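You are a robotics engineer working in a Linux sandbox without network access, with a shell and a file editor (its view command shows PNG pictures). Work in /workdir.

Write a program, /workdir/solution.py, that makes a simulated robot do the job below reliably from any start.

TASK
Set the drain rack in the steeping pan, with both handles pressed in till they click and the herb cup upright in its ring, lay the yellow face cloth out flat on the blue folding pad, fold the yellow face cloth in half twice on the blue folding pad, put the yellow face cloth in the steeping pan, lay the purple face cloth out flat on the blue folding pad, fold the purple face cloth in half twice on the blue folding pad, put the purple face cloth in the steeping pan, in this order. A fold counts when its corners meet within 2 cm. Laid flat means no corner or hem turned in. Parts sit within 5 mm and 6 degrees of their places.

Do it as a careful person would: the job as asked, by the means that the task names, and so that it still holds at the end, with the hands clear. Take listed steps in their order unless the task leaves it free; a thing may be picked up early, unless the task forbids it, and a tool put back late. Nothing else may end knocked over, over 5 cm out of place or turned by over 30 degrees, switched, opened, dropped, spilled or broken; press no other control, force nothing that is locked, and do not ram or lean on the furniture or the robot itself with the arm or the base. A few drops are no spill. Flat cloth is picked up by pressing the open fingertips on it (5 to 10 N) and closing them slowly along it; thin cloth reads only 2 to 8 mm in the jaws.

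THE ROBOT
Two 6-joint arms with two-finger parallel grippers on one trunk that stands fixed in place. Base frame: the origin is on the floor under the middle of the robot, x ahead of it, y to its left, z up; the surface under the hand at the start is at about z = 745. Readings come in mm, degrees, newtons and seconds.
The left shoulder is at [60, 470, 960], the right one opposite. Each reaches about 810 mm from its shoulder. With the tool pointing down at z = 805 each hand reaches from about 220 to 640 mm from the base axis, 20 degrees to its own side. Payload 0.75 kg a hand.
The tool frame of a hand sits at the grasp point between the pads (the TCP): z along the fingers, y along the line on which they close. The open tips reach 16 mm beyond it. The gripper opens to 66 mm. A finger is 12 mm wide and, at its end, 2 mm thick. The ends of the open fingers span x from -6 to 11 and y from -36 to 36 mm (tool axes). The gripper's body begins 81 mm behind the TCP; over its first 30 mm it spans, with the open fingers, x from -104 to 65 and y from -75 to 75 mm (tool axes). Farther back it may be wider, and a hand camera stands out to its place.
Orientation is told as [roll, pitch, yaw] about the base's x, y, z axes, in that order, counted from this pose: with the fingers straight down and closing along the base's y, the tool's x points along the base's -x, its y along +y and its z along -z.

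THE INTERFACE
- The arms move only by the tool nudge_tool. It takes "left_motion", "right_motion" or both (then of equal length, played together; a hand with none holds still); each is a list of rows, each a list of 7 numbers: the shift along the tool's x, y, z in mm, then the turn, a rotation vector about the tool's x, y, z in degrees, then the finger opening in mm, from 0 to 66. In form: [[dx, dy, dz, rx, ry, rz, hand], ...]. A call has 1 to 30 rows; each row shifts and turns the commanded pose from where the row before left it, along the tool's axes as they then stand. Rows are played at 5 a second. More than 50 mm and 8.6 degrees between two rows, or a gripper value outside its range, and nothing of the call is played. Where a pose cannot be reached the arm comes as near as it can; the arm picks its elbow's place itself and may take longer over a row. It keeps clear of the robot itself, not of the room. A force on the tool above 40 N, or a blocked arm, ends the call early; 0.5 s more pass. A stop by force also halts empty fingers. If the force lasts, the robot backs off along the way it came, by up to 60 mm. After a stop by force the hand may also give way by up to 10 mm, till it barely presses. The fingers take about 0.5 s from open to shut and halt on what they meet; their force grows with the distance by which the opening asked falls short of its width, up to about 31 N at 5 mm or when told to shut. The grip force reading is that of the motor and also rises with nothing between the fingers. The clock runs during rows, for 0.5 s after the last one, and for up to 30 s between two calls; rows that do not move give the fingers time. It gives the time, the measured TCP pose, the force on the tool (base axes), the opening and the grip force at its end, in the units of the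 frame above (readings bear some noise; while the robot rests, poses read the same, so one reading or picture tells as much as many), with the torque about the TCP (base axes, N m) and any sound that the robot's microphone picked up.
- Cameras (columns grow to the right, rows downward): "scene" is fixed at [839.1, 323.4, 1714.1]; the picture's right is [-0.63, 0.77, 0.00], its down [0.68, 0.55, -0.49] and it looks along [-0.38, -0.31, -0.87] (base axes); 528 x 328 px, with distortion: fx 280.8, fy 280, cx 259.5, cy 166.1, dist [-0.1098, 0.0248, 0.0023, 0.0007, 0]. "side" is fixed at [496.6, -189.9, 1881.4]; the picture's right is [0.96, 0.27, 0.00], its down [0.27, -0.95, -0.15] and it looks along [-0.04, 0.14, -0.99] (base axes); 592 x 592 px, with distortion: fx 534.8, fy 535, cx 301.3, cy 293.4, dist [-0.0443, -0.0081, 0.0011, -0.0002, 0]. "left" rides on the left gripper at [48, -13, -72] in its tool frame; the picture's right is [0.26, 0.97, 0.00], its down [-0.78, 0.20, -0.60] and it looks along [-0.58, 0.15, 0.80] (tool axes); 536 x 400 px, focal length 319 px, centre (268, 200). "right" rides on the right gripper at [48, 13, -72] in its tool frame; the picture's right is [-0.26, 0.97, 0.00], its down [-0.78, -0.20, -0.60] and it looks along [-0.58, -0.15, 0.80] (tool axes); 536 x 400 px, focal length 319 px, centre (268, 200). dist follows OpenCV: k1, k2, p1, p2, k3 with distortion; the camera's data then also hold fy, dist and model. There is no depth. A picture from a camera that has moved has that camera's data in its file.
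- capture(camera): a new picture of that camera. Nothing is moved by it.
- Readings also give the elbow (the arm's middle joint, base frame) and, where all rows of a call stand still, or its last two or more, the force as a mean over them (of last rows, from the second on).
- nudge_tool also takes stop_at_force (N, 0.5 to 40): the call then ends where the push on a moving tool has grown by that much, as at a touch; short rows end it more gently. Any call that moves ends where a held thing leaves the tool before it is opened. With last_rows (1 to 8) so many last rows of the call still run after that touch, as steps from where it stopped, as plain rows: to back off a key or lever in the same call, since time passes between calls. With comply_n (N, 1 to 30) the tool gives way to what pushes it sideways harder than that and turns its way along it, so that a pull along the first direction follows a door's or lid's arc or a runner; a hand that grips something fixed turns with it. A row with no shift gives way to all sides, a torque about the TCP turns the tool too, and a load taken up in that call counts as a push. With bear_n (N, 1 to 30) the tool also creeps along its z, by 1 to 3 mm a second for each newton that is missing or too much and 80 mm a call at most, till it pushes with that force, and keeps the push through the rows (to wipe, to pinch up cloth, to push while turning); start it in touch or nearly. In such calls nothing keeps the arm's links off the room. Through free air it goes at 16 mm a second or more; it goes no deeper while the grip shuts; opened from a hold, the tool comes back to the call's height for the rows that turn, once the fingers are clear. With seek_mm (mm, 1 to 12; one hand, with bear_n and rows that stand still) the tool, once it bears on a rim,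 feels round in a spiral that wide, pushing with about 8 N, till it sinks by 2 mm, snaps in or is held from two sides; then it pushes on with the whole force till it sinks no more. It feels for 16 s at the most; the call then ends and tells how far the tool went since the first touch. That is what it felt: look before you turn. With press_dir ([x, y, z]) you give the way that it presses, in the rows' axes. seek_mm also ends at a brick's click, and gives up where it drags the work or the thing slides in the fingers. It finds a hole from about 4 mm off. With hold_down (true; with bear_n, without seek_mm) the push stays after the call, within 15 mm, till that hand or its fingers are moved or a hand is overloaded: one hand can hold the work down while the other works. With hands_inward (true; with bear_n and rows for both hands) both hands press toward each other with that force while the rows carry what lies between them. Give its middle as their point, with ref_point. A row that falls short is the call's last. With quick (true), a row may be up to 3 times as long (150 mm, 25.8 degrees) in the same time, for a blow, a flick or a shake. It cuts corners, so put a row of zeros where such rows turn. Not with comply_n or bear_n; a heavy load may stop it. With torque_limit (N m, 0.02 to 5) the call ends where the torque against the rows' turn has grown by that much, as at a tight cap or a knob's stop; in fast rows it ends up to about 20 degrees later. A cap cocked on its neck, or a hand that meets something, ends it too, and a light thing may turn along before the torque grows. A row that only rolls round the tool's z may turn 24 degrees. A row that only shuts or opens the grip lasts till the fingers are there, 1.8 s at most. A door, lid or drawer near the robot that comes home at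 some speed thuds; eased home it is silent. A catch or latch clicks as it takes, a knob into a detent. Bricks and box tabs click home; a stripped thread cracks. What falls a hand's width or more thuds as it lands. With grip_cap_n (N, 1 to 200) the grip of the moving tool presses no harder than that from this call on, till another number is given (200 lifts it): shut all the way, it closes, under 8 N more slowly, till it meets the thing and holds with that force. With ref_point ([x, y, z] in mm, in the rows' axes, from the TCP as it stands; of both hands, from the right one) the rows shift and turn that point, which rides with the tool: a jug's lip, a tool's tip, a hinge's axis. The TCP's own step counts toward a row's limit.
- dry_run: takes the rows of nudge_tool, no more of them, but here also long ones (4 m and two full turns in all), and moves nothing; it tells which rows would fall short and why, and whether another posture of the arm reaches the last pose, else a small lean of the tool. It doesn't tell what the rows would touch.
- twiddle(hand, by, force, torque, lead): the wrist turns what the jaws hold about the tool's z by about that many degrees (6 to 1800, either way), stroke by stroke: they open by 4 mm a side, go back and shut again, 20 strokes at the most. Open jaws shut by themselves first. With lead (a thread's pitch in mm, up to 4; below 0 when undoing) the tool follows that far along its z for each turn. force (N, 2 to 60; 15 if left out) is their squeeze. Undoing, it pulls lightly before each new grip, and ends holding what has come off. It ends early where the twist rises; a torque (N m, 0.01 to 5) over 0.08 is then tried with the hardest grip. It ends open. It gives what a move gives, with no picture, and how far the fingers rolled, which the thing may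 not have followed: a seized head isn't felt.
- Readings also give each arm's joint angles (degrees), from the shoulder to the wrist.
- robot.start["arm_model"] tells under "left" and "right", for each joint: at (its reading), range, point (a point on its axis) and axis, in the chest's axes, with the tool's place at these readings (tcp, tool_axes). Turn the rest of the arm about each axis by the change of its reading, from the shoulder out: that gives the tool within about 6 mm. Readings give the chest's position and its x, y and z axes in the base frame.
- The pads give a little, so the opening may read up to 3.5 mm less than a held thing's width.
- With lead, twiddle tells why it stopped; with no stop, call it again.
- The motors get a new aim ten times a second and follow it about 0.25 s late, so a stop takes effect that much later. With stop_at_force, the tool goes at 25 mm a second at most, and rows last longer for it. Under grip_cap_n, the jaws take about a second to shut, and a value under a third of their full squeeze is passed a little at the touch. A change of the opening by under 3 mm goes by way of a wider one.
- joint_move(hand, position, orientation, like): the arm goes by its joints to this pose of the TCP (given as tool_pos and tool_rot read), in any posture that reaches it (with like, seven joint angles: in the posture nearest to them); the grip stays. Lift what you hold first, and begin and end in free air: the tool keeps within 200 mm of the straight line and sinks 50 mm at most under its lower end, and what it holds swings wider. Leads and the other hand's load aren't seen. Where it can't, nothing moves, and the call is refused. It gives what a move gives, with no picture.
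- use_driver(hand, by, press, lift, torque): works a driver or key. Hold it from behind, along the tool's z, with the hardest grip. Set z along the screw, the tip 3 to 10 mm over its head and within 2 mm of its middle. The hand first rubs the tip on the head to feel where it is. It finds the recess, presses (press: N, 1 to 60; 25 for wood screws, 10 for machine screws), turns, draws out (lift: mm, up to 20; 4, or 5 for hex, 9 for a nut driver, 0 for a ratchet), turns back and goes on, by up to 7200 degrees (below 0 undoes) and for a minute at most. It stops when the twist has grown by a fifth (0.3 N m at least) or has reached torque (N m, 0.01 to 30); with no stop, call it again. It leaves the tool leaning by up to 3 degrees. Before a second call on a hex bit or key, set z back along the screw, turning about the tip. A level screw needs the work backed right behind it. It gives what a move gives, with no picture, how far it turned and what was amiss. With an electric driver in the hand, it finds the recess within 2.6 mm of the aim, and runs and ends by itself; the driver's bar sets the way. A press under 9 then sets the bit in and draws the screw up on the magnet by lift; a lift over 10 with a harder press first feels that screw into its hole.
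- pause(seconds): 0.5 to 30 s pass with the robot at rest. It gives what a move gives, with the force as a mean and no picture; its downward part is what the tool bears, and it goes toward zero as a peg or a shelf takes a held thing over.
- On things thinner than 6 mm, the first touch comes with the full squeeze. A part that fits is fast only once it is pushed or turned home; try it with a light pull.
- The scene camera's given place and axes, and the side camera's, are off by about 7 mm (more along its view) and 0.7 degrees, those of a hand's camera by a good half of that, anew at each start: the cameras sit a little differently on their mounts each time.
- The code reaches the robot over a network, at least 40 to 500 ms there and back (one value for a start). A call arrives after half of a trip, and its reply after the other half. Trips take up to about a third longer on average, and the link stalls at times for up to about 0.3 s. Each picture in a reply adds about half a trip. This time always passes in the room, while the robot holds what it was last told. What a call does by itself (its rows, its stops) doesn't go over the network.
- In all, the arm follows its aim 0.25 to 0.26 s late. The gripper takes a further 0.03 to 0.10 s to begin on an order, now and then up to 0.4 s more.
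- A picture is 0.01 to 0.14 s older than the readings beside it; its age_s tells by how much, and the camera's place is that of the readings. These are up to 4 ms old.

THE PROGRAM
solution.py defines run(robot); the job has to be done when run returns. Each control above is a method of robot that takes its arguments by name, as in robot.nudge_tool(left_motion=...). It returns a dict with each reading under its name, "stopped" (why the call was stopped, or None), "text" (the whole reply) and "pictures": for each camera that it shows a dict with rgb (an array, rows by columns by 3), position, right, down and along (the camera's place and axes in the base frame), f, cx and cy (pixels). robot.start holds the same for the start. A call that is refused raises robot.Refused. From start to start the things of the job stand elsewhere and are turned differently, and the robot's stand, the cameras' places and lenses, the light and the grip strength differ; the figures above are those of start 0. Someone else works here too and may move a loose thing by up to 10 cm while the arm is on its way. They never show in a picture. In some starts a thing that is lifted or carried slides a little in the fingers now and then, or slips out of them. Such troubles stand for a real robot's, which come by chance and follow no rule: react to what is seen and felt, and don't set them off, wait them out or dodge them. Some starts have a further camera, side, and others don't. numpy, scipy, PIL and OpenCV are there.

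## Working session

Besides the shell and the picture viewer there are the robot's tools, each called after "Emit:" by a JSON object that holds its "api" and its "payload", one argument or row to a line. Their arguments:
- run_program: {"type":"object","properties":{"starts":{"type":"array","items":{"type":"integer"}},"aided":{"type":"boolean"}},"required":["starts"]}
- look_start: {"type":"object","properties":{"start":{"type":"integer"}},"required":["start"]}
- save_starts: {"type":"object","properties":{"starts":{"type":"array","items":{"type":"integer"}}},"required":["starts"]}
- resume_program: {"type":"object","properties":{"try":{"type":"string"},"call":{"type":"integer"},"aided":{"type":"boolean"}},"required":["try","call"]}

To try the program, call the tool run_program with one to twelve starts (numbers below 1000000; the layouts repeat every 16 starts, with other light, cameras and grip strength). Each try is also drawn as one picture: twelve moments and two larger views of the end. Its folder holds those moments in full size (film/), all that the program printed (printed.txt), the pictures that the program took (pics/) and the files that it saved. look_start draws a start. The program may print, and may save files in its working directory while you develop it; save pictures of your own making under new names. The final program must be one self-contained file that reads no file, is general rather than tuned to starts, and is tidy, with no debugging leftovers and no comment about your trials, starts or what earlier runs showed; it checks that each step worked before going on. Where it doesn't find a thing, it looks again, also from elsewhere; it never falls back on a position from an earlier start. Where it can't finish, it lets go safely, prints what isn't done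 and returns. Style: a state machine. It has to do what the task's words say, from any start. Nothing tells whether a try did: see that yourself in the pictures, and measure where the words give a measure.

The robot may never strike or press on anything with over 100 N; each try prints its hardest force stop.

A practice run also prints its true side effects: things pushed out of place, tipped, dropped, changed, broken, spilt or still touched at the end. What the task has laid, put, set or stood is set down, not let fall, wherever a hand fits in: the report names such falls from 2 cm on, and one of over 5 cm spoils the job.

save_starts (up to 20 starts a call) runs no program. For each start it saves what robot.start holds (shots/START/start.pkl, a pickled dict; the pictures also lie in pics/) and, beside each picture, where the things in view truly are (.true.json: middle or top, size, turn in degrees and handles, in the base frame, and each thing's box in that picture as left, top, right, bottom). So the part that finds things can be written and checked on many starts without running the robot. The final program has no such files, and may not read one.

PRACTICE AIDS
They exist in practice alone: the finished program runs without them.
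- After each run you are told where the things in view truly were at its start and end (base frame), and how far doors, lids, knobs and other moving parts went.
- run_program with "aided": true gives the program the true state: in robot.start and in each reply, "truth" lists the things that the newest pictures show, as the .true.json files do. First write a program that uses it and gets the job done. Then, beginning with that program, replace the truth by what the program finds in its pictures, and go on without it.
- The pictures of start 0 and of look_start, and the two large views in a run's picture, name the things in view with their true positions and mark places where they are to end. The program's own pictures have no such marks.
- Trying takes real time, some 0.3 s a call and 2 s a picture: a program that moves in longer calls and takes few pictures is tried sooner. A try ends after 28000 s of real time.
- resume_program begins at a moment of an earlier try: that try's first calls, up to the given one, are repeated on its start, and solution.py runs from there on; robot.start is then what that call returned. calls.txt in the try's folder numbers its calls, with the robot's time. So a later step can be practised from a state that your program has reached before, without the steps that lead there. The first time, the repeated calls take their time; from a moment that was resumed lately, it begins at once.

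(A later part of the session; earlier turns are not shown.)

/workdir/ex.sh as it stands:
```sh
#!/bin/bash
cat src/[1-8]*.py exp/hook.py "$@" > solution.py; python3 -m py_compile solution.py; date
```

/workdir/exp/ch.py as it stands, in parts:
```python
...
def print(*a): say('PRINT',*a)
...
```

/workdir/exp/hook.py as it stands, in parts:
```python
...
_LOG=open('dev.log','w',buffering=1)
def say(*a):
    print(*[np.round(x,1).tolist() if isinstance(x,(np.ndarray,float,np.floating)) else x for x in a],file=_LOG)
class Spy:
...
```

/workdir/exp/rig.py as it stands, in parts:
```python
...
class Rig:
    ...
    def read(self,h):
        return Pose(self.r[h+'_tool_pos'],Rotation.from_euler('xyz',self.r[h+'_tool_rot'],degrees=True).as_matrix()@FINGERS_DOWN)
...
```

```bash
cd /workdir && cat src/75_cloth.py
```

```text
# ---------------------------------------------------------------- pinching and carrying a cloth

LAYER, FLAP, FOLD_FLAP = 6.0, 26.0, 10.0
HEM_SHIFT = vec(0.0, -8.0)
STRAIGHT_UP = (np.zeros(3), 0)


def at_tips(point, R):
    return Pose(point - R @ TIP_MIDDLE, R)


def holding(hand, point, azimuth, lean=10.0):
    """The shut fingertips at a point, leant away from the shoulder by at least so much and as far as reach asks."""
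    twist = wrap(azimuth - bearing(point - hand.shoulder))
    lean = min(lean, 0.28 * (norm((point - hand.shoulder)[:2]) - 200))
    steepest = min(38 + 0.4 * max(point[2] - PAD_Z - 10, 0), 68)
    while True:
        pose = at_tips(point, hand.aim(point, lean, 0, twist))
        if hand.stretch(pose) < LONGEST - 20 or lean >= steepest:
            return pose
        lean += 2


def laying(point, azimuth, way, roll, lean=10.0):
    """The shut fingertips at a point, pointing back against a level way by roll degrees."""
    return at_tips(point, turn(np.cross(UP, way) * roll) @ tilted(azimuth, lean))


def turnover(start, end, rise):
    """Points over which a hem is turned; they end in a shallow glide, which keeps the upper layer taut."""
    span = end - level(start, end[2])
    return [end - span * (1 - share) + UP * rise * height
            for share, height in ((0.08, 0.6), (0.25, 1), (0.45, 1), (0.68, 0.5), (0.85, 0.17), (1, 0))]


def holds(hand):
    return hand.asked < 1 and hand.opening > 0.7


def pressing_way(hand, pose):
    """Where a soft arm has to aim, for each mm of press, to push straight down."""
    return -UP - 0.7 * unit((pose.p - hand.shoulder) * (1, 1, 0))


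def easiest_lean(hand, pose_for):
    """The cost and the pose of the lean that strains the arm least."""
    options = []
    for lean in range(-20, 39, 4):
        pose = pose_for(lean)
        strain = hand.stretch(pose) - LONGEST
        options.append((0.25 * abs(lean - 12) + 0.5 * max(strain + 40, 0) + 20 * max(strain + 4, 0), lean, pose))
    return min(options, key=lambda option: option[0])


class Pinch:
    """A way to take up cloth: the outer fingertip stands at a point, the inner one a span farther in and raised by a roll."""

    def __init__(self, hand, point, inward, span, roll, press):
        across = np.cross(inward, UP)
        self.hand, self.inward, self.span, self.press = hand, inward, span, press
        self.azimuth = bearing(across * np.sign(across @ (point - hand.shoulder)))
        outer_tip = vec(FINGER_TIP[0], -np.sign(heading(self.azimuth + 90) @ inward) * span / 2, FINGER_TIP[2])

        def pose_for(lean):
            R = turn(across * roll) @ tilted(self.azimuth, lean)
            return Pose(point - R @ outer_tip, R)

        self.cost, self.lean, self.pose = easiest_lean(hand, pose_for)
        self.spot = self.pose.apply(TIP_MIDDLE)


class CornerPinch(Pinch):
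    """A pinch beside a corner, with the outer fingertip so far inside the outline; below zero it stands beyond the hem."""

    def __init__(self, hand, patch, corner, azimuth, span, inside, z):
        over_hem = inside < 0
        across, inward = heading(azimuth), heading(azimuth + 90)
        inward = -inward * np.sign(inward @ corner.outward)
        spots = patch.cells[np.linalg.norm(patch.cells - corner.point, axis=1) < 66 + inside]
        outer, inner = (np.array([patch.depth(spots + side * span / 2 * inward + edge * across) for edge in (-5, 5)]) for side in (-1, 1))
        if over_hem:
            footing = np.minimum(inner.min(0), 10) - np.abs(outer.max(0) - inside)
        else:
            footing = np.minimum(np.minimum(inner, outer).min(0), inside)
        best = np.argmax(2 * footing - np.linalg.norm(spots - corner.point, axis=1))
        super().__init__(hand, level(spots[best], z) - span / 2 * inward, inward, span, 5 * over_hem, 6.0)
        self.corner, self.over_hem = corner, over_hem
        self.anchor = self.spot if over_hem else self.spot + inward * span / 2
        self.tab = FLAP if over_hem else (self.anchor - corner.point) @ inward


class Laundry:
    """Lays a cloth out, folds it and puts it in the pan."""

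    def __init__(self, body, pad, colour, shelf, posts):
        self.body, self.pad, self.colour, self.shelf, self.posts = body, pad, colour, shelf, posts
        self.place, self.patch, self.pictures, self.hung, self.layered = None, None, {}, 0.0, False
        self.hangs, self.misses, self.best, self.idle, self.dice = 0, 0, 0.0, 0, np.random.default_rng(0)
        self.dropped = pad.p

    def ground(self, point):
        """The height of what the cloth lies on."""
        if np.all(np.abs(self.shelf.inverse().apply(point)[:2]) < RIM_INNER):
            return self.shelf.p[2]
        return PAD_Z if np.all(np.abs(self.pad.inverse().apply(point)[:2]) < PAD_HALF) else TABLE_Z

    def rough_place(self):
        patch = Patch([self.body.look(name) for name in self.body.fixed[-1:]], self.colour, 765)
        return patch.middle if patch.found else None

    def inspect(self, distance=480.0):
        """Look from above until the cloth's whole outline has been seen."""
        body, pictures = self.body, []
        target = self.rough_place() if self.place is None else self.place
        for attempt in range(4):
            if target is None:
                break
            near = [hand for hand in body.hands if norm((target - hand.shoulder)[:2]) < 800]
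            ways = {hand: [parked(hand)] for hand in body.hands}
            for hand in near:
                lean = np.clip((norm((target - hand.shoulder)[:2]) - 520) / 7, -28, 14)
                point = level(target, PAD_Z) + vec(0, hand.sign * (480 - distance) / 2, 0)
                ways[hand] = [hand.viewpoint(point, distance - 80 * (len(near) == 1), lean, 0, (0, 25, -25, 0)[attempt])]
            body.travel(ways, speed=220, spin=38, opening=OPEN)
            self.pictures = {hand: body.look(hand) for hand in near}
            pictures += self.pictures.values()
            patch = Patch(pictures, self.colour)
            if attempt == 0 and self.patch is not None:
                self.check_fingers(patch)
            if patch.found and (len(patch.unseen) < 6 or attempt == 3):
                self.patch, self.place = patch, patch.middle
                return patch
            target = (patch.middle + patch.unseen.mean(0)) / 2 if patch.found else self.rough_place()
        self.place = None
        raise Setback(f"the {self.colour} cloth was not seen")

    def check_fingers(self, patch):
        """Cloth that shows at a fingertip, and moves in the picture when the finger does, has stayed on it."""
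        for hand, picture in self.pictures.items():
            before = colour_field(picture, self.colour)
            tips = picture.project(picture.tool.apply(FINGER_TIP * [[1, -1, 1], [1, 1, 1]]))
            beside = (tips[:, None] + circle(np.zeros(3), 16)[:, :2]).reshape(-1, 2)
            if ((sample(before, beside) > 0.3) & (patch.depth(picture.at_height(beside, CLOTH_Z)) < 0)).sum() < 4 and patch.area > 16000:
                continue
            self.body.grip([hand], 20, 0.8)
            after = colour_field(self.body.look(hand), self.colour)
            if (before * after < -0.3).sum() > 1500 + 0.2 * (before > 0.3).sum():
                self.pull_free(hand)
                raise Setback(f"the {self.colour} cloth stayed on a fingertip")

    def pull_free(self, hand):
        """Trail the cloth over the pad, hold it down with the other hand, and draw this one away."""
        body, other, azimuth = self.body, self.body.other(hand), -hand.sign * 90
        start, pin, end = (vec(410, hand.sign * y, PAD_Z + z) for y, z in ((-110, 270), (-45, 10), (140, 20)))
        body.travel({hand: [holding(hand, vec(380, hand.sign * 100, PAD_Z + 370), azimuth, 35)], other: [parked(other)]})
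        body.go(hand, holding(hand, start, azimuth, 35), holding(hand, end, azimuth, 30), speed=130)
        pressing = holding(other, pin, -azimuth, 25)
        body.go(other, pressing.shifted(UP * 70), pressing, speed=120, opening=30, free=False)
        self.bear_down({other: pressing}, {other: 9})
        body.go(hand, hand.pose.shifted(vec(0, hand.sign * 150, 90)), speed=70, free=False)
        body.go(other, other.pose.shifted(UP * 90), speed=120)
        self.place, self.hung = pin, 0.0

    def allows(self, plan):
        return plan.cost < 200 and plan.hand.margin(plan.pose) > 0 and clearance(plan.pose.shifted(UP * 12), plan.span, np.add(self.posts, (0, 0, 12, 0))) > -3

    def pinches(self, hand, corner, liking):
        """The pinches that a hand can make at a corner, the best first; after misses, of the other kind and turned otherwise."""
        outward, plans = bearing(corner.point - hand.shoulder), []
        if norm((corner.point - hand.shoulder)[:2]) > 740:
            return []
        span, inside = min(44 + 4 * self.misses, 56), 18 if self.layered else (-6, 5)[self.misses % 2]
        for twist in range(-85, 86, 10):
            plan = CornerPinch(hand, self.patch, corner, outward + twist, span, inside, max(self.ground(corner.point), PAD_Z))
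            plan.cost += liking(plan.azimuth) + 0.05 * abs(twist) + self.dice.uniform(0, 8 * self.misses)
            plans.append(plan)
        return sorted(filter(self.allows, plans), key=lambda plan: plan.cost)

    def pinch_pair(self, left, right):
        """Pinches at two corners for both hands at once, closing across the line between them; None if there are none."""
        toward = bearing(right.point - left.point)
        plans = [self.pinches(hand, corner, lambda azimuth: 0.5 * abs(wrap(azimuth - wish)))[:8]
                 for hand, corner, wish in zip(self.body.hands, (left, right), (toward, toward + 180))]
        for pair in sorted(itertools.product(*plans), key=lambda pair: pair[0].cost + pair[1].cost):
            if self.body.gap({plan.hand: plan.pose for plan in pair}) > 20:
                return pair
        return None

    def bear_down(self, aims, presses):
        """Go down until each hand stays behind its aim by its press, in mm."""
        downs = {hand: pressing_way(hand, aim) for hand, aim in aims.items()}
        lacks = presses
        for _ in range(3):
            aims = {hand: aims[hand].shifted(lack * downs[hand]) for hand, lack in lacks.items()}
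            if not aims or self.body.travel({hand: [aim] for hand, aim in aims.items()}, speed=40, free=False, ease=False):
                break
            lacks = {hand: presses[hand] - (hand.pose.p[2] - aim.p[2]) for hand, aim in aims.items()}
            lacks = {hand: lack for hand, lack in lacks.items() if lack > 2.5}

    def pinch(self, *plans):
        """Press the open fingertips down, shut them slowly, and lift a little."""
        body = self.body
        high = 16 if self.patch.area < 0.45 * SIDE ** 2 and isinstance(plans[0], CornerPinch) else 6
        ways = {hand: [parked(hand)] * 2 for hand in body.hands}
        ways.update({plan.hand: [plan.pose.shifted(UP * 70), plan.pose.shifted(UP * (high + 14))] for plan in plans})
        body.travel(ways, speed=200, spin=38, opening=plans[0].span)
        body.travel({plan.hand: [plan.pose.shifted(UP * high)] for plan in plans}, speed=60, free=False)
        aims = {}
        for plan in plans:
            off = plan.hand.tips - plan.spot
            top = max(min(self.ground(plan.spot) - PAD_Z, 0), off[2] - high - 3)
            aims[plan.hand] = plan.pose.shifted(UP * top - off * (0.5, 0.5, 0) * (top <= 0))
        for share in (1.0, 0.7, 0.4):
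            self.bear_down(aims, {plan.hand: plan.press * share for plan in plans})
            self.pressed = {plan.hand: (plan.hand.tips - plan.spot, plan.hand.force) for plan in plans}
            steps = [*np.linspace(1, 0, round(max(hand.asked for hand in aims) / 5.5) + 2)[1:], 0, 0]
            if not body.play({hand: [hand.row_to(hand.command.shifted(-0.1 * UP), width) for width in np.multiply(steps, hand.asked)] for hand in aims}):
                break
            for hand in aims:
                hand.asked, aims[hand] = hand.opening, hand.pose
        else:
            body.grip(aims, 0, 1.0)
        self.shut_at = {hand: hand.tips for hand in aims}
        body.travel({hand: [hand.pose.shifted(UP * 22)] for hand in aims}, speed=70, free=False, ease=False)
        self.misses = 0 if all(map(holds, aims)) else self.misses + 1
        if self.misses:
            raise Setback("the pinch caught no cloth")
        self.layered = False

    def carry(self, ways, **options):
        """Move with the cloth; a stop that leaves it in the fingers is tried once more."""
        if self.body.travel(ways, **options) and all(map(holds, ways)):
            ahead = min(int(np.argmin([norm(pose.p - hand.pose.p) for pose in way])) for hand, way in ways.items())
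            self.body.travel({hand: way[ahead:] for hand, way in ways.items()}, **dict(options, speed=70, spin=20))
        if not all(map(holds, ways)):
            raise Setback("the cloth slipped out of the fingers")

    def let_go(self, exits, width=58.0):
        """Open the hands and rise. An exit tells the level way to leave by, and which finger stays: 1 the rear one, -1 the front one."""
        rows, widths = {}, np.linspace(0, width, 5)[1:]
        for hand, (way, still) in exits.items():
            closing = hand.pose.R[:, 1] * np.sign(hand.pose.R[:, 1] @ way) * still
            poses = [hand.pose.shifted(closing * max(each - hand.opening, 0) / 2 + UP * 0.2 * step) for step, each in enumerate(widths)]
            poses += [poses[-1].shifted(way * share + UP * rise) for share, rise in ((0.33, 3), (0.67, 7), (1, 14), (1.1, 40), (1.1, 70), (1.1, 100))]
            commands = hand.commands([hand.within_reach(pose) for pose in poses], False)
            rows[hand] = [hand.row_to(command, each) for command, each in zip(commands, [*widths, *[width] * 6])]
        if self.body.play(rows):
            self.body.grip(exits, width, 0.4)
            self.body.travel({hand: [hand.pose.shifted(UP * 90)] for hand in exits}, speed=130, ease=False)

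    def recover(self):
        """After a setback: lower whatever is still held, and let go."""
        held = {hand: level(hand.tips, PAD_Z + 25) for hand in self.body.hands if holds(hand)}
        ways = {hand: [holding(hand, point, bearing(point - hand.shoulder))] for hand, point in held.items() if hand.tips[2] > point[2] + 15}
        if ways:
            self.body.travel(ways, speed=120, free=False)
        low = {hand: STRAIGHT_UP for hand in self.body.hands if hand.tips[2] < PAD_Z + 120 or hand.asked < 20}
        if low:
            self.let_go(low)
        self.place = np.mean(list(held.values()), 0) if ways else self.place

    # ---- laying it out

    def hang(self):
        """Let the cloth hang from one corner and trail it out over the pad, away from the pan."""
        body, options = self.body, []
        for corner in self.patch.corners:
            far = norm(corner.point - self.patch.middle)
            for hand in body.hands:
< truncated lines 272-284 >
...h(plan)
        azimuth = -hand.sign * (15, 85)[self.hangs % 2]
        top = vec(self.pad.p[0] - 40, hand.sign * 20, PAD_Z + 420)
        self.hangs += 1
        self.carry({hand: [hand.pose.shifted(UP * 80), holding(hand, level(hand.tips, PAD_Z + 330), azimuth, 35), holding(hand, top, azimuth, 45)]},
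                   speed=220, spin=38)
        body.go(other, other.viewpoint(top - UP * 250, 480, 38), speed=220, spin=38, opening=OPEN)
        self.hung = self.measure(hand, other)
        start = vec(top[0], self.pad.p[1] - 95, PAD_Z + self.hung + 20)
        end = vec(top[0], start[1] + self.hung + 70 if hand is body.left else 130, PAD_Z + 14)
        body.go(other, parked(other), speed=220, spin=38)
        self.carry({hand: [holding(hand, start, azimuth, 30), holding(hand, end + (0, -30, 12), azimuth, 20), holding(hand, end, azimuth, 20)]},
                   speed=150)
        self.let_go({hand: self.exit_for(plan, azimuth, vec(0, 1, 0))})
        self.place, self.dropped = end - (0, self.hung / 2, 0), end

    def measure(self, hand, other):
        return float(np.clip(hanging_length(self.body.look(other), self.colour, hand.tips), 120, 390))

    @staticmethod
    def exit_for(plan, azimuth, way):
        """A long tab that points backward, when the hand draws the cloth along a way, is stroked out."""
        backward = turn(UP * (azimuth - plan.azimuth)) @ plan.inward @ way > 0.7
        return (28 * way, 1) if backward and not plan.over_hem else STRAIGHT_UP

    def choose_pair(self):
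        """The two pinches that are most likely to be at the ends of one hem."""
        patch, options = self.patch, []
        for left, right in itertools.permutations(patch.corners, 2):
            length, slant = norm(left.point - right.point), abs(wrap(bearing(left.point - right.point) - 90))
            if 0.72 * SIDE < length < 1.2 * SIDE and slant < 105:
                score = left.neatness + right.neatness + math.exp(-((length - SIDE) / 35) ** 2) + math.exp(-(patch.stray(left, right) / 30) ** 2)
                farther = np.cross(left.point - right.point, patch.middle - left.point)[2] > 0
                score += 0.4 * (farther != self.layered) + slant / (120 if self.idle == 2 and patch.area > 0.8 * SIDE ** 2 else -160)
                options.append((score + self.dice.uniform(0, 0.4 * self.misses), len(options), left, right))
        for score, _, left, right in sorted(options, reverse=True)[:5]:
            pair = self.pinch_pair(left, right) if score > 0.7 else None
            if pair:
                return pair
        return None

    def spread(self, pair):
        """Lift the cloth by two corners, and draw it onto the pad from the far side."""
        line = pair[0].corner.point - pair[1].corner.point
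        width = (pair[0].anchor - pair[1].anchor) @ unit(line) + np.clip(SIDE - norm(line), 0, 20) + 2
        middle = self.pad.p[1] + np.clip(15 - self.pad.p[1], 0 if self.patch.area > 0.7 * SIDE ** 2 else 20, 25)
        hem = np.clip(300, self.pad.p[0] - PAD_HALF[0] + 16, self.pad.p[0] - PAD_HALF[0] + 30)
        drop = SIDE - np.mean([plan.tab for plan in pair])
        self.pinch(*pair)
        self.hung = 0.0
        lifts, draws, exits = {}, {}, {}
        for plan in pair:
            hand, azimuth = plan.hand, -plan.hand.sign * 90
            exits[hand] = self.exit_for(plan, azimuth, vec(-1, 0, 0))
            end = vec(hem + np.clip(plan.tab, FLAP, 40), middle + hand.sign * width / 2, PAD_Z + 13)
            lifts[hand] = [hand.pose.shifted(UP * 50), holding(hand, vec(440, end[1], PAD_Z + drop + 70), azimuth, 35),
                           holding(hand, vec(hem + SIDE + 55, end[1], PAD_Z + drop + 25), azimuth, 35)]
            draws[hand] = [holding(hand, end + step, azimuth, 20) for step in ((30, 0, 16), (0, 0, 0))]
        self.carry(lifts, speed=190, spin=36)
        self.carry(draws, speed=130)
        self.let_go(exits)
        self.place = vec(hem + SIDE / 2, middle, PAD_Z)

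    def on_pad(self):
        return np.all(np.abs(self.pad.inverse().apply(self.patch.rim)[:, :2]) < PAD_HALF + 3)

    def laid_out(self):
        """True if the cloth lies flat on the pad, and square enough to the robot for folding."""
        if not (self.patch.lies_flat() and self.on_pad()):
            return False
        _, far_right, far_left, _ = self.patch.quad()
        return abs(wrap(bearing(far_left.point - far_right.point) - 90)) < 12

    def start_over(self):
        """Have the folds undone, by taking up the uppermost layer alone."""
        self.layered, self.best, self.idle = True, 0.0, 0

    def work_open(self):
        """One more move toward a flat cloth: a spread while spreads make headway, else a hang."""
        share = self.patch.area / SIDE ** 2
        if not self.misses:
            self.idle = 0 if share > self.best + (0.04 if share < 0.8 else 0.01) else self.idle + 1
            self.best = max(self.best, share)
        ready = self.hung > 1.08 * SIDE or (share > 0.44 and self.idle < 3 + 2 * (share > 0.8) and (self.hangs or self.layered or share > 0.6))
        pair = self.choose_pair() if ready and self.misses < 4 else None
        if pair:
            self.spread(pair)
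        else:
            self.best = 0.0
            self.hang()

    # ---- folding it

    def set_down(self, ways, exits):
        self.carry(ways, speed=90, spin=30, free=False)
        self.body.settle({hand: way[-1] for hand, way in ways.items()}, 1.5, 2)
        self.let_go(exits)

    def hem_pinch(self, hand, corner, along, inward):
        """A pinch over a straight hem beside its corner, as square to the hem as reach allows."""
        plans = []
        for skew, roll in itertools.product(range(0, 41, 5), (12.0, 5.0)):
            way = math.cos(math.radians(skew)) * inward + math.sin(math.radians(skew)) * along
            gap = 6 + 0.1 * skew
            plan = Pinch(hand, level(corner, PAD_Z) + (16 - 0.2 * skew) * along - gap * way, way, 44.0, roll, 5.5)
            plan.cost += 0.6 * skew - 2 * roll
            plan.skew, plan.roll = skew, roll
            plans.append(plan)
        best = min(filter(self.allows, plans), key=lambda plan: plan.cost, default=None)
        if best is None:
            raise Setback("the far corners are out of reach")
        return best

    def fold_once(self):
        """Lay the far hem on the near one, a little toward the right: the second fold takes that up again."""
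        body = self.body
        near_right, far_right, far_left, near_left = flat = [corner.point for corner in self.patch.quad()]
        leftward = unit(near_left + far_left - near_right - far_right)
        back = np.cross(UP, leftward)
        corners = ((body.left, far_left, near_left), (body.right, far_right, near_right))
        plans = [self.hem_pinch(hand, far, -hand.sign * leftward, back) for hand, far, _ in corners]
        body.travel({hand: [hand.viewpoint(far + 30 * (back - hand.sign * leftward), 270, 10)] for hand, far, _ in corners}, speed=220, spin=38)
        pictures = [*self.pictures.values(), *map(body.look, body.hands)]
        self.swatches = {k: Swatch(pictures, self.colour, flat[k], np.array([unit(flat[j] - flat[k]) for j in (k ^ 1, 3 - k)])) for k in (1, 2, 3)}
        self.corners, self.axes = flat, np.array([-back, leftward])
        self.pinch(*plans)
        ways, aside = {}, (near_left + near_right - far_left - far_right) @ leftward / 2 + HEM_SHIFT[1]
        for plan, (hand, _, near) in zip(plans, corners):
            shut = self.shut_at[hand]
            end = shut + back * ((near - shut) @ back - FOLD_FLAP - 5) + leftward * (aside + hand.sign)
            points = turnover(shut, level(end, PAD_Z + 21), 60)
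            square = bearing(-hand.sign * leftward)
            azimuths = square + wrap(plan.azimuth - square) * vec(1, 0.6, 0.2, 0, 0, 0)
            ways[hand] = [holding(hand, point, azimuth, 20) for point, azimuth in zip(points, azimuths)]
        self.set_down(ways, {hand: STRAIGHT_UP for hand in ways})
        self.place = (near_left + near_right) / 2 - back * SIDE / 4

    k_press, k_inset, k_open = 4.0, 28.0, 16.0

    def stroke(self, strokes, layers):
        """Slide the uppermost layer under the lightly pressed fingertips. A stroke is a corner, the ways inward from it, and a shift."""
        body, poses = self.body, {}
        for hand, (corner, axes, _) in strokes.items():
            point = level(corner + self.k_inset * axes.sum(0), PAD_Z + layers * LAYER)
            poses[hand] = holding(hand, point, bearing(point - hand.shoulder), 0)
        ways = {hand: [poses[hand].shifted(UP * rise) for rise in (70, 14)] if hand in poses else [parked(hand)] for hand in body.hands}
        body.travel(ways, speed=190, spin=38, opening=self.k_open)
        self.bear_down(poses, dict.fromkeys(poses, self.k_press))
        self.stroked = {hand: [(hand.tips, hand.force)] for hand in poses}
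        ends = {hand: hand.pose.shifted(shift) for hand, (*_, shift) in strokes.items()}
        aims = {hand: end.shifted(self.k_press * pressing_way(hand, end)) for hand, end in ends.items()}
        for _ in range(3):
            if not aims or body.travel({hand: [aim] for hand, aim in aims.items()}, speed=30, free=False, ease=False):
                break
            [self.stroked[hand].append((hand.tips, hand.force)) for hand in aims]
            lacks = {hand: level(ends[hand].p - hand.pose.p, 0) for hand in aims}
            aims = {hand: aims[hand].shifted(lack) for hand, lack in lacks.items() if norm(lack) > 2.5}
        body.travel({hand: [hand.pose.shifted(UP * rise) for rise in (12, 60)] for hand in poses}, speed=80, free=False, ease=False)

    def first_gaps(self):
        """How far the two upper corners lie off the lower ones, away from the robot and leftward; None if they do not show."""
        for upper, lower, side in ((1, 0, 1), (2, 3, -1)):
            guess = level(self.corners[lower], CLOTH_Z + LAYER + 2)
            self.corners[upper] = self.swatches[upper].find(self.pictures.values(), guess, self.axes * [[1], [side]])
            if self.corners[upper] is None:
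                return None
        self.gaps = np.array([self.axes @ (self.corners[upper] - self.corners[lower]) for upper, lower in ((1, 0), (2, 3))])
        return self.gaps

    def even_hem(self, errors):
        """Stroke the upper corners of the first fold back by their errors."""
        corners = ((self.body.right, self.corners[1], self.axes), (self.body.left, self.corners[2], self.axes * [[1], [-1]]))
        self.stroke({hand: (corner, axes, -error @ self.axes) for (hand, corner, axes), error in zip(corners, errors)}, 2)

    def edge_point(self, a, b, share):
        """The point of the outline at a share of the way from one corner to the next, and the way inward from there."""
        along = unit(b.point - a.point)
        inward, point = np.cross(UP, along), a.point + share * (b.point - a.point)
        offsets = self.patch.rim - point
        beside = (np.abs(offsets @ along) < 8) & (np.abs(offsets @ inward) < 40)
        return level(point + inward * (offsets[beside] @ inward).min(initial=20), PAD_Z), inward

    def fold_twice(self):
        """Draw the strip to where the left hand reaches all of it, and lay its left end on the right one."""
        body, hand, quad = self.body, self.body.left, self.patch.quad()
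        point, inward = self.edge_point(quad[2], quad[3], 0.55)
        plan = Pinch(hand, point - 4 * inward, inward, 54.0, 32.0, 5.0)
        self.pinch(plan)
        if hand.opening < 2.7:
            raise Setback("the pinch caught one layer only")
        shut, (away, leftward) = self.shut_at[hand], self.axes
        beside = (shut - self.corners[3]) @ away
        draw = leftward * np.clip(-85 - self.corners[1][1], 0, 130)
        self.carry({hand: [at_tips(shut + draw + UP * 24, plan.pose.R)]}, speed=70, free=False)
        body.go(body.right, body.right.viewpoint(self.corners[1] + draw + (25, 25, 0), 300, -5), speed=220, spin=38)
        fixed = self.swatches[1].find([body.look(body.right)], self.corners[1] + draw, self.axes)
        body.go(body.right, parked(body.right), speed=220, spin=38)
        self.corners[1] = fixed = self.corners[1] + draw if fixed is None else fixed
        end = level(fixed + away * (beside - self.gaps[:, 0].mean()) + leftward * (12 + FOLD_FLAP), PAD_Z + 32)
        poses = []
        for point in turnover(shut + draw, end, 55):
            options = [laying(point, bearing(away), -leftward, -roll, 20) for roll in range(10, 57, 2)]
            poses.append(next((pose for pose in options if hand.stretch(pose) < LONGEST - 12), options[-1]))
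        self.set_down({hand: poses}, {hand: (-leftward, 1)})
        self.place = fixed + (away + leftward) * SIDE / 4

    def second_gap(self):
        """The greatest distance between two of the four corners; the inner layer stands out by what the outer one needs more."""
        top = self.swatches[3].find(self.pictures.values(), level(self.corners[1], CLOTH_Z + 3 * LAYER), self.axes)
        if top is None:
            return math.inf
        (right, shift), (left, _) = self.gaps + (0, 2)
        fixed, top = self.axes @ self.corners[1], self.axes @ top
        self.stack = corners = [fixed - (right, shift), fixed, top + (left, -math.pi * LAYER - shift), top]
        return max(norm(a - b) for a, b in itertools.combinations(corners, 2))

    # ---- putting it in the pan

    st_span, st_roll, st_gap, st_press, st_share, st_high, st_lay, st_carry = 66.0, 26.0, 6.0, 3.5, 0.22, 20.0, 5.0, 5.0

    def stow(self):
        """Take the folded cloth by its open end and lay it on the rack."""
        hand, quad = self.body.right, self.patch.quad()
        point, inward = self.edge_point(quad[0], quad[1], self.st_share)
        plan = Pinch(hand, point - self.st_gap * inward, inward, self.st_span, self.st_roll, self.st_press)
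        self.pinch(plan)
        middle = np.mean([corner.point for corner in quad], 0)
        swing = turn(UP * wrap(bearing(self.shelf.R[:, 0]) - plan.azimuth, 90))
        floor, way = self.shelf.p, swing @ inward
        last = floor + swing @ ((plan.spot - middle) * (1, 1, 0)) + way * 8 + UP * self.st_high
        drop, high = SIDE / 2 - 15, PAD_Z + SIDE / 2 + 110
        first = level(last + way * 105, floor[2])
        hanging, lying = (turn(np.cross(inward, UP) * (roll - self.st_roll)) @ plan.pose.R for roll in (self.st_carry, self.st_lay))
        self.carry({hand: [at_tips(level(hand.tips + inward * 25, PAD_Z + drop), hanging), at_tips(level(hand.tips + inward * 35, high), hanging),
                           at_tips(level(first, high), swing @ hanging), at_tips(first + UP * (drop + 15), swing @ hanging)]}, speed=110)
        self.carry({hand: [at_tips(level(last + way * 45, floor[2] + 0.6 * drop), swing @ hanging), at_tips(last, swing @ lying)]}, speed=70, free=False)
        self.let_go({hand: STRAIGHT_UP}, 62)
        self.place = floor
```

```bash
cd /workdir && cat src/70_cloth_vision.py src/72_weave.py; cat tmp/f2.py; cat fake.py | head -80
```

```text
# ---------------------------------------------------------------- seeing a cloth

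TOP_VIEW = Chart(vec(530, 0), vec(340, 720), 2.0)
CLOTH_Z = PAD_Z + 2
SIDE = 277.0


def robot_mask(picture):
    """The pixels that the robot's arms and fingers may cover."""
    mask = np.zeros(picture.rgb.shape[:2], np.uint8) if picture.tool is None else finger_mask(picture).astype(np.uint8)
    for *centre, radius in picture.balls:
        ray = centre - picture.pose.p
        if ray @ picture.pose.R[:, 2] > radius:
            across = Rotation.align_vectors([unit(ray)], [UP])[0].apply(circle(np.zeros(3), radius, 12))
            cv2.fillConvexPoly(mask, np.clip(picture.project(centre + across), -3000, 3000).astype(np.int32), 1)
    return mask > 0


def colour_field(picture, colour):
    """Above zero where a pixel has the colour, and NaN where the robot hides what is there."""
    field = likeness(cv2.GaussianBlur(picture.rgb, (0, 0), 0.7), colour)
    return np.where(robot_mask(picture) & (field < 0.3), np.nan, field)


def enclosed(points):
    return cv2.contourArea(np.array(points)[:, :2].astype(np.float32))


class Corner:
    """A bend of an outline: where its edges meet, which way it points, and how like a cloth's own corner it is."""

    def __init__(self, rim, index):
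        arms = [rim[(index + way * np.arange(3, 21)) % len(rim)] for way in (1, -1)]
        middles = [arm.mean(0) for arm in arms]
        ways = [unit(arm[-7:].mean(0) - arm[:7].mean(0)) for arm in arms]
        meeting = middles[0] + ways[0] * np.linalg.lstsq(np.transpose(ways), middles[1] - middles[0], rcond=1e-3)[0][0]
        bow = max(np.abs(np.cross(arm - middle, way)).max() for arm, middle, way in zip(arms, middles, ways))
        self.index = index
        self.angle = abs(angle_about(UP, *ways))
        self.outward = -unit(ways[0] + ways[1])
        self.bluntness = np.linalg.norm(rim - meeting, axis=1).min()
        self.point = meeting if self.bluntness < 6 else rim[index]
        self.neatness = math.exp(-((self.angle - 90) / 22) ** 2 - (self.bluntness / 10) ** 2 - (bow / 5) ** 2)


class Patch:
    """The part of the worktop that has a colour in all pictures that show it."""

    def __init__(self, pictures, colour, z=CLOTH_Z):
        points = TOP_VIEW.points(z)
        field = np.fmin.reduce([sample(colour_field(picture, colour), picture.project(points)) for picture in pictures])
        mask = opened(np.nan_to_num(field, nan=-1) > 0, 1)
        mask = ndimage.binary_fill_holes(largest(cv2.morphologyEx(mask.astype(np.uint8), cv2.MORPH_CLOSE, disc(2))))
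        self.cells = points[mask]
        self.area = len(self.cells) * TOP_VIEW.step ** 2
        self.unseen = points[mask & ndimage.binary_dilation(np.isnan(field) & ~mask, iterations=2)]
        self.inside = TOP_VIEW.step * (ndimage.distance_transform_edt(mask) - ndimage.distance_transform_edt(~mask))
        self.found = self.area > 2500
        if self.found:
            self.middle = self.cells.mean(0)
            self.rim = self.trace(mask, z)
            self.corners = [Corner(self.rim, index) for index in self.bends()]

    @staticmethod
    def trace(mask, z):
        """The outline, anticlockwise and in steps of 2 mm."""
        cells = max(cv2.findContours(mask.astype(np.uint8), cv2.RETR_EXTERNAL, cv2.CHAIN_APPROX_NONE)[0], key=len)[::-1, 0]
        xy = ndimage.gaussian_filter1d(TOP_VIEW.place(cells), 1, axis=0, mode="wrap")
        run = np.cumsum(np.linalg.norm(xy - np.roll(xy, 1, 0), axis=1))
        steps = np.arange(0, run[-1], 2.0)
        return np.column_stack([*(np.interp(steps, run, part, period=run[-1]) for part in xy.T), np.full(len(steps), z)])

    def bends(self):
        ahead, back = (np.roll(self.rim, shift, 0) - self.rim for shift in (-13, 13))
        angles = np.degrees(np.arctan2(np.cross(ahead, back)[:, 2], (ahead * back).sum(1))) % 360
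        return np.flatnonzero((angles == ndimage.minimum_filter1d(angles, 27, mode="wrap")) & (angles < 150))

    def depth(self, points):
        """How far points lie inside the outline."""
        return np.nan_to_num(sample(self.inside, TOP_VIEW.cell(points)), nan=-99)

    def stray(self, a, b):
        """How far the outline strays from the straight line between two corners, by the way round that strays less."""
        away = np.abs(np.cross(np.roll(self.rim, -a.index, 0) - a.point, unit(b.point - a.point))[:, 2])
        return min(part.max() for part in np.split(away, [(b.index - a.index) % len(away)]))

    def quad(self):
        """The four corners that span the most of it, anticlockwise from the near right one; None if it has fewer."""
        four = max(itertools.combinations(self.corners, 4), key=lambda four: enclosed([c.point for c in four]), default=None)
        if four is None:
            return None
        first = int(np.argmin([corner.point[0] + corner.point[1] for corner in four]))
        return four[first:] + four[:first]

    def lies_flat(self):
        """True if the outline is a whole square with four sharp corners."""
        quad = self.quad()
        if quad is None or min(corner.neatness for corner in quad) < 0.3:
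            return False
        points = np.array([corner.point for corner in quad])
        sides = np.linalg.norm(points - np.roll(points, 1, 0), axis=1)
        return sides.min() > max(0.915 * sides.max(), 0.92 * SIDE) and self.area > 0.955 * SIDE ** 2


def hanging_length(picture, colour, top):
    """How far a cloth hangs down from the point where it is held."""
    rows, columns = np.nonzero(opened(np.nan_to_num(colour_field(picture, colour), nan=-1) > 0.2, 2))
    if len(rows) < 50:
        return 0.0
    rays = picture.rays(np.column_stack([columns, rows]))
    points = picture.pose.p + rays * ((rays[:, :2] @ (top - picture.pose.p)[:2]) / (rays[:, :2] ** 2).sum(1))[:, None]
    near = np.linalg.norm((points - top)[:, :2], axis=1) < 130
    return float(top[2] - points[near, 2].min(initial=top[2]))


def find_pad(pictures):
    """The pose of the blue pad, or None unless its outline shows whole."""
    patch = Patch(pictures, "blue", PAD_Z)
    if patch.area < 30000:
        return None
    centre, size, angle = cv2.minAreaRect(patch.rim[:, :2].astype(np.float32))
    if np.abs(vec(*size) - PAD_HALF.sum()).max() > 25:
        return None
    return Pose(vec(*centre, PAD_Z), turn(UP * wrap(angle, 90)))


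# ---------------------------------------------------------------- finding a corner again by the cloth's pattern

SWATCH, SEARCH = 30, 40


def pattern(picture, cloth, middle, axes, half):
    """The cloth's mottle on a level grid of millimetres; zero where the picture shows something else."""
    steps = np.arange(-half, half + 1.0)
    pixels = picture.project(middle + np.dstack(np.meshgrid(steps, steps)) @ axes)
    shown = cv2.erode((sample(cloth, pixels) > 0.3).astype(np.uint8), disc(4)).astype(np.float32)
    bright = np.log(np.nan_to_num(sample(picture.rgb, pixels)).sum(-1) + 8).astype(np.float32)
    fine, coarse = (cv2.GaussianBlur(bright * shown, (0, 0), blur) / (cv2.GaussianBlur(shown, (0, 0), blur) + 1e-4)
                    for blur in (1.0, 4.0))
    mottle = (fine - coarse) * shown
    return np.tanh(mottle / (3 * np.abs(mottle).sum() / (shown.sum() + 1) + 1e-4)).astype(np.float32)


class Swatch:
    """The pattern beside one corner of a flat cloth. It shows on both faces; axes run along the corner's two hems."""

    INSET = vec(SWATCH + 4, SWATCH + 4)

    def __init__(self, pictures, colour, corner, axes):
        self.colour, middle = colour, corner + self.INSET @ axes
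        self.patterns = [pattern(picture, colour_field(picture, colour), middle, axes, SWATCH + 10)[10:-10, 10:-10]
                         for picture in pictures]

    def find(self, pictures, guess, axes):
        """Where the corner lies now, near a guess and at its height; None if the pattern does not show there."""
        matches, middle = [], guess + self.INSET @ axes
        for picture in pictures:
            cloth = colour_field(picture, self.colour)
            for angle in range(-12, 13, 3):
                turned = axes @ turn(UP * angle).T
                around = pattern(picture, cloth, middle, turned, SWATCH + SEARCH)
                for known in self.patterns:
                    _, score, _, at = cv2.minMaxLoc(cv2.matchTemplate(around, known, cv2.TM_CCORR_NORMED))
                    matches.append((score, middle + (vec(*at) - SEARCH - self.INSET) @ turned))
        self.score, corner = max(matches, key=lambda match: match[0])
        return corner if self.score > 0.31 else None
from fake import *
import time,dv
Swatch.find=lambda s,P,g,ax:g
for pad in((495,5),(445,55),(445,-95)):
    f,b,W=setup(pad); px,py=pad; my=py+np.clip(15-py,0,25); nx=np.clip(300,px-169,px-155); W.shelf=W.shelf.shifted(UP*10)
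    def do(name,poly,fn,d=480):
        f.poly=poly; W.place=vec(*np.mean(poly,0),749); n=f.n
        try: f.stat={}; W.inspect(d); t1=f.t; k=f.n-n; fn()
        except Setback as e: print('SETBACK',e)
        print(pad,name,k,len(W.patch.unseen),f'{f.t-t1:.0f}s',{k:(v[0],v[1]-n) for k,v in f.stat.items()})
    do('fold1',rect(nx+137,my,275,275,0),W.fold_once); W.first_gaps()
    do('even',rect(nx+69,my,137,275,0),lambda:W.even_hem(vec(10,5,12,-4).reshape(2,2)),350)
    do('fold2',rect(nx+69,my,137,275,0),W.fold_twice,350); W.second_gap()
    do('even2',rect(nx+69,-15,137,140,0),lambda:W.stroke({b.right:(vec(nx,-85,770),W.axes,vec(3,-10,0))},4),350)
    for W.st_carry,W.st_lay,W.st_share in((0,0,.15),(24,24,.25)): do('stow',rect(nx+69,-15,137,140,0),W.stow,350)
from dv import *
import pickle
class Fake:
    """kinematic stand-in: perfect arms, a scripted flat polygon for the cloth"""
    class Refused(Exception): pass
    def __init__(s,pad,colour='yellow'):
        s.start=pickle.load(open('/workdir/shots/0/start.pkl','rb')); s.pad=vec(*pad,PAD_Z); s.colour=colour; s.poly=None; s.t=0; s.n=0
        s.T={h:tool(s.start,h) for h in('left','right')}; s.o={h:66. for h in s.T}
        s.mount={h:s.T[h].inverse()@Picture(s.start['pictures'][h]).pose for h in s.T}; s.body=None; s.stat={}; s.posts=[]
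    def reply(s):
        r={'stopped':None,'text':'','clock':s.t}
        for h,T in s.T.items():
            r[h+'_tool_pos']=T.p.tolist(); r[h+'_tool_rot']=Rotation.from_matrix(T.R@FINGERS_DOWN).as_euler('xyz',degrees=True).tolist(); r[h+'_opening']=max(s.o[h],3); r[h+'_ft_force']=[0,0,0]; r[h+'_finger_force']=0
        return r
    def note(s,k,v): 
        if v<s.stat.get(k,(1e9,))[0]: s.stat[k]=(round(v),s.n)
    def nudge_tool(s,**kw):
        s.n+=1; rows={h:kw[h+'_motion'] for h in s.T if h+'_motion' in kw}; n={len(r) for r in rows.values()}; assert len(n)==1 and max(n)<=30,n
        for i in range(max(n)):
            for h,r in rows.items():
                assert np.isfinite(r[i]).all() and 0<=r[i][6]<=66
                s.T[h]=s.T[h]@Pose(r[i][:3],turn(r[i][3:6])); s.o[h]=r[i][6]
            H={hand:s.T[hand.side] for hand in s.body.hands}
            for hand in H: hand.opening=s.o[hand.side]
            s.note('gap',s.body.gap(H))
            for hand,T in H.items():
                s.note('margin',hand.margin(T)); s.note('clear',clearance(T.shifted(UP*24),s.o[hand.side],[(x,y,z+24,r) for x,y,z,r in s.posts]))
        s.t+=0.2*max(n)+0.8; return s.reply()
    def joint_move(s,hand,position,orientation,**k):
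        s.T[hand]=Pose(position,Rotation.from_euler('xyz',orientation,degrees=True).as_matrix()@FINGERS_DOWN); return s.reply()
    def capture(s,camera):
        d=dict(s.start['pictures'][camera]); s.t+=0.4
        if camera in s.T:
            P=s.T[camera]@s.mount[camera]; d.update(position=P.p,right=P.R[:,0],down=P.R[:,1],along=P.R[:,2])
        p=Picture(d); im=np.full(p.rgb.shape,110,np.uint8)
        def fill(poly,c):
            poly=np.array(poly,float); poly=np.vstack([np.linspace(a,b,12) for a,b in zip(poly,np.roll(poly,-1,0))])
            cv2.fillPoly(im,[(np.clip(p.project(np.column_stack([poly,np.full(len(poly),751)])),-4000,4000)*8).astype(np.int32)],c,shift=3)
        fill([s.pad[:2]+PAD_HALF*k for k in((1,1),(1,-1),(-1,-1),(-1,1))],(50,90,120))
        if s.poly is not None: fill(s.poly,(170,135,15) if s.colour=='yellow' else (100,55,115))
        d['rgb']=im; return {'pictures':{camera:d},'text':''}
def setup(pad,colour='yellow'):
    f=Fake(pad,colour); b=Body(f); f.body=b
    for h in b.hands: h.friction*=0.01; h.droop*=0; h.learn=lambda:None; b.reset(h,parked(h))
    rack=Pose(f.pad+vec(50,-335,0),turn(UP*90)); 
    posts=[(*rack.apply(s+SEATED_TOP),14) for s in SOCKETS]+[(*rack.apply(RING+UP*46),18)]+[(*p,5) for p in rack.apply(rectangle(RIM_INNER+4,RIM_Z-PAD_Z,8)[0])]
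    f.posts=posts
    return f,b,Laundry(b,Pose(f.pad,np.eye(3)),colour,rack,posts)
def rect(x,y,w,h,a=0): return [(vec(x,y,0)+turn(UP*a)@vec(i*w/2,j*h/2,0))[:2] for i,j in((-1,-1),(1,-1),(1,1),(-1,1))]
```

```bash
cd /workdir && python3 - <<'E'
s=open('exp/hook.py').read()
s=s.replace("""    print(*[np.round(x,1).tolist() if isinstance(x,(np.ndarray,float,np.floating)) else x for x in a],file=_LOG)""","""    _LOG.write(' '.join(str(np.round(x,1).tolist() if isinstance(x,(np.ndarray,float,np.floating)) else x) for x in a)+'\\n')""")
open('exp/hook.py','w').write(s)
E
grep -n "print(" exp/hook.py exp/ch.py exp/c9.py; ./ex.sh exp/ch.py exp/c9.py; cat dv.py | head -30; sed -n 268,288p src/75_cloth.py; ls runs | tail -3
```

```text
exp/ch.py:81:def print(*a): say('PRINT',*a)
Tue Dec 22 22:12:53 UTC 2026
from dev import *
for f in sorted(glob.glob('/workdir/src/[2-9]*.py')): exec(open(f).read())
        body, options = self.body, []
        for corner in self.patch.corners:
            far = norm(corner.point - self.patch.middle)
            for hand in body.hands:
                plans = self.pinches(hand, corner, lambda azimuth: 0.15 * abs(abs(wrap(azimuth + 90 - bearing(corner.outward), 180)) - 45))
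                if plans:
                    keen = 60 * corner.neatness + 0.3 * far - 0.2 * corner.angle - 0.3 * plans[0].cost + self.dice.uniform(0, 15 * self.misses)
                    if self.layered:
                        keen -= corner.point[0] + corner.point[1]
                    elif self.hung:
                        keen += 0.2 * norm(corner.point - self.dropped)
                    options.append((keen + 100 * hand.sign, len(options), plans[0]))
        if not options:
            raise Setback(f"the {self.colour} cloth is out of reach")
        plan = max(options)[2]
        hand, other = plan.hand, body.other(plan.hand)
        self.pinch(plan)
        azimuth = -hand.sign * (15, 85)[self.hangs % 2]
        top = vec(self.pad.p[0] - 40, hand.sign * 20, PAD_Z + 420)
        self.hangs += 1
        self.carry({hand: [hand.pose.shifted(UP * 80), holding(hand, level(hand.tips, PAD_Z + 330), azimuth, 35), holding(hand, top, azimuth, 45)]},
026_start81
026_start82
026_start83
```

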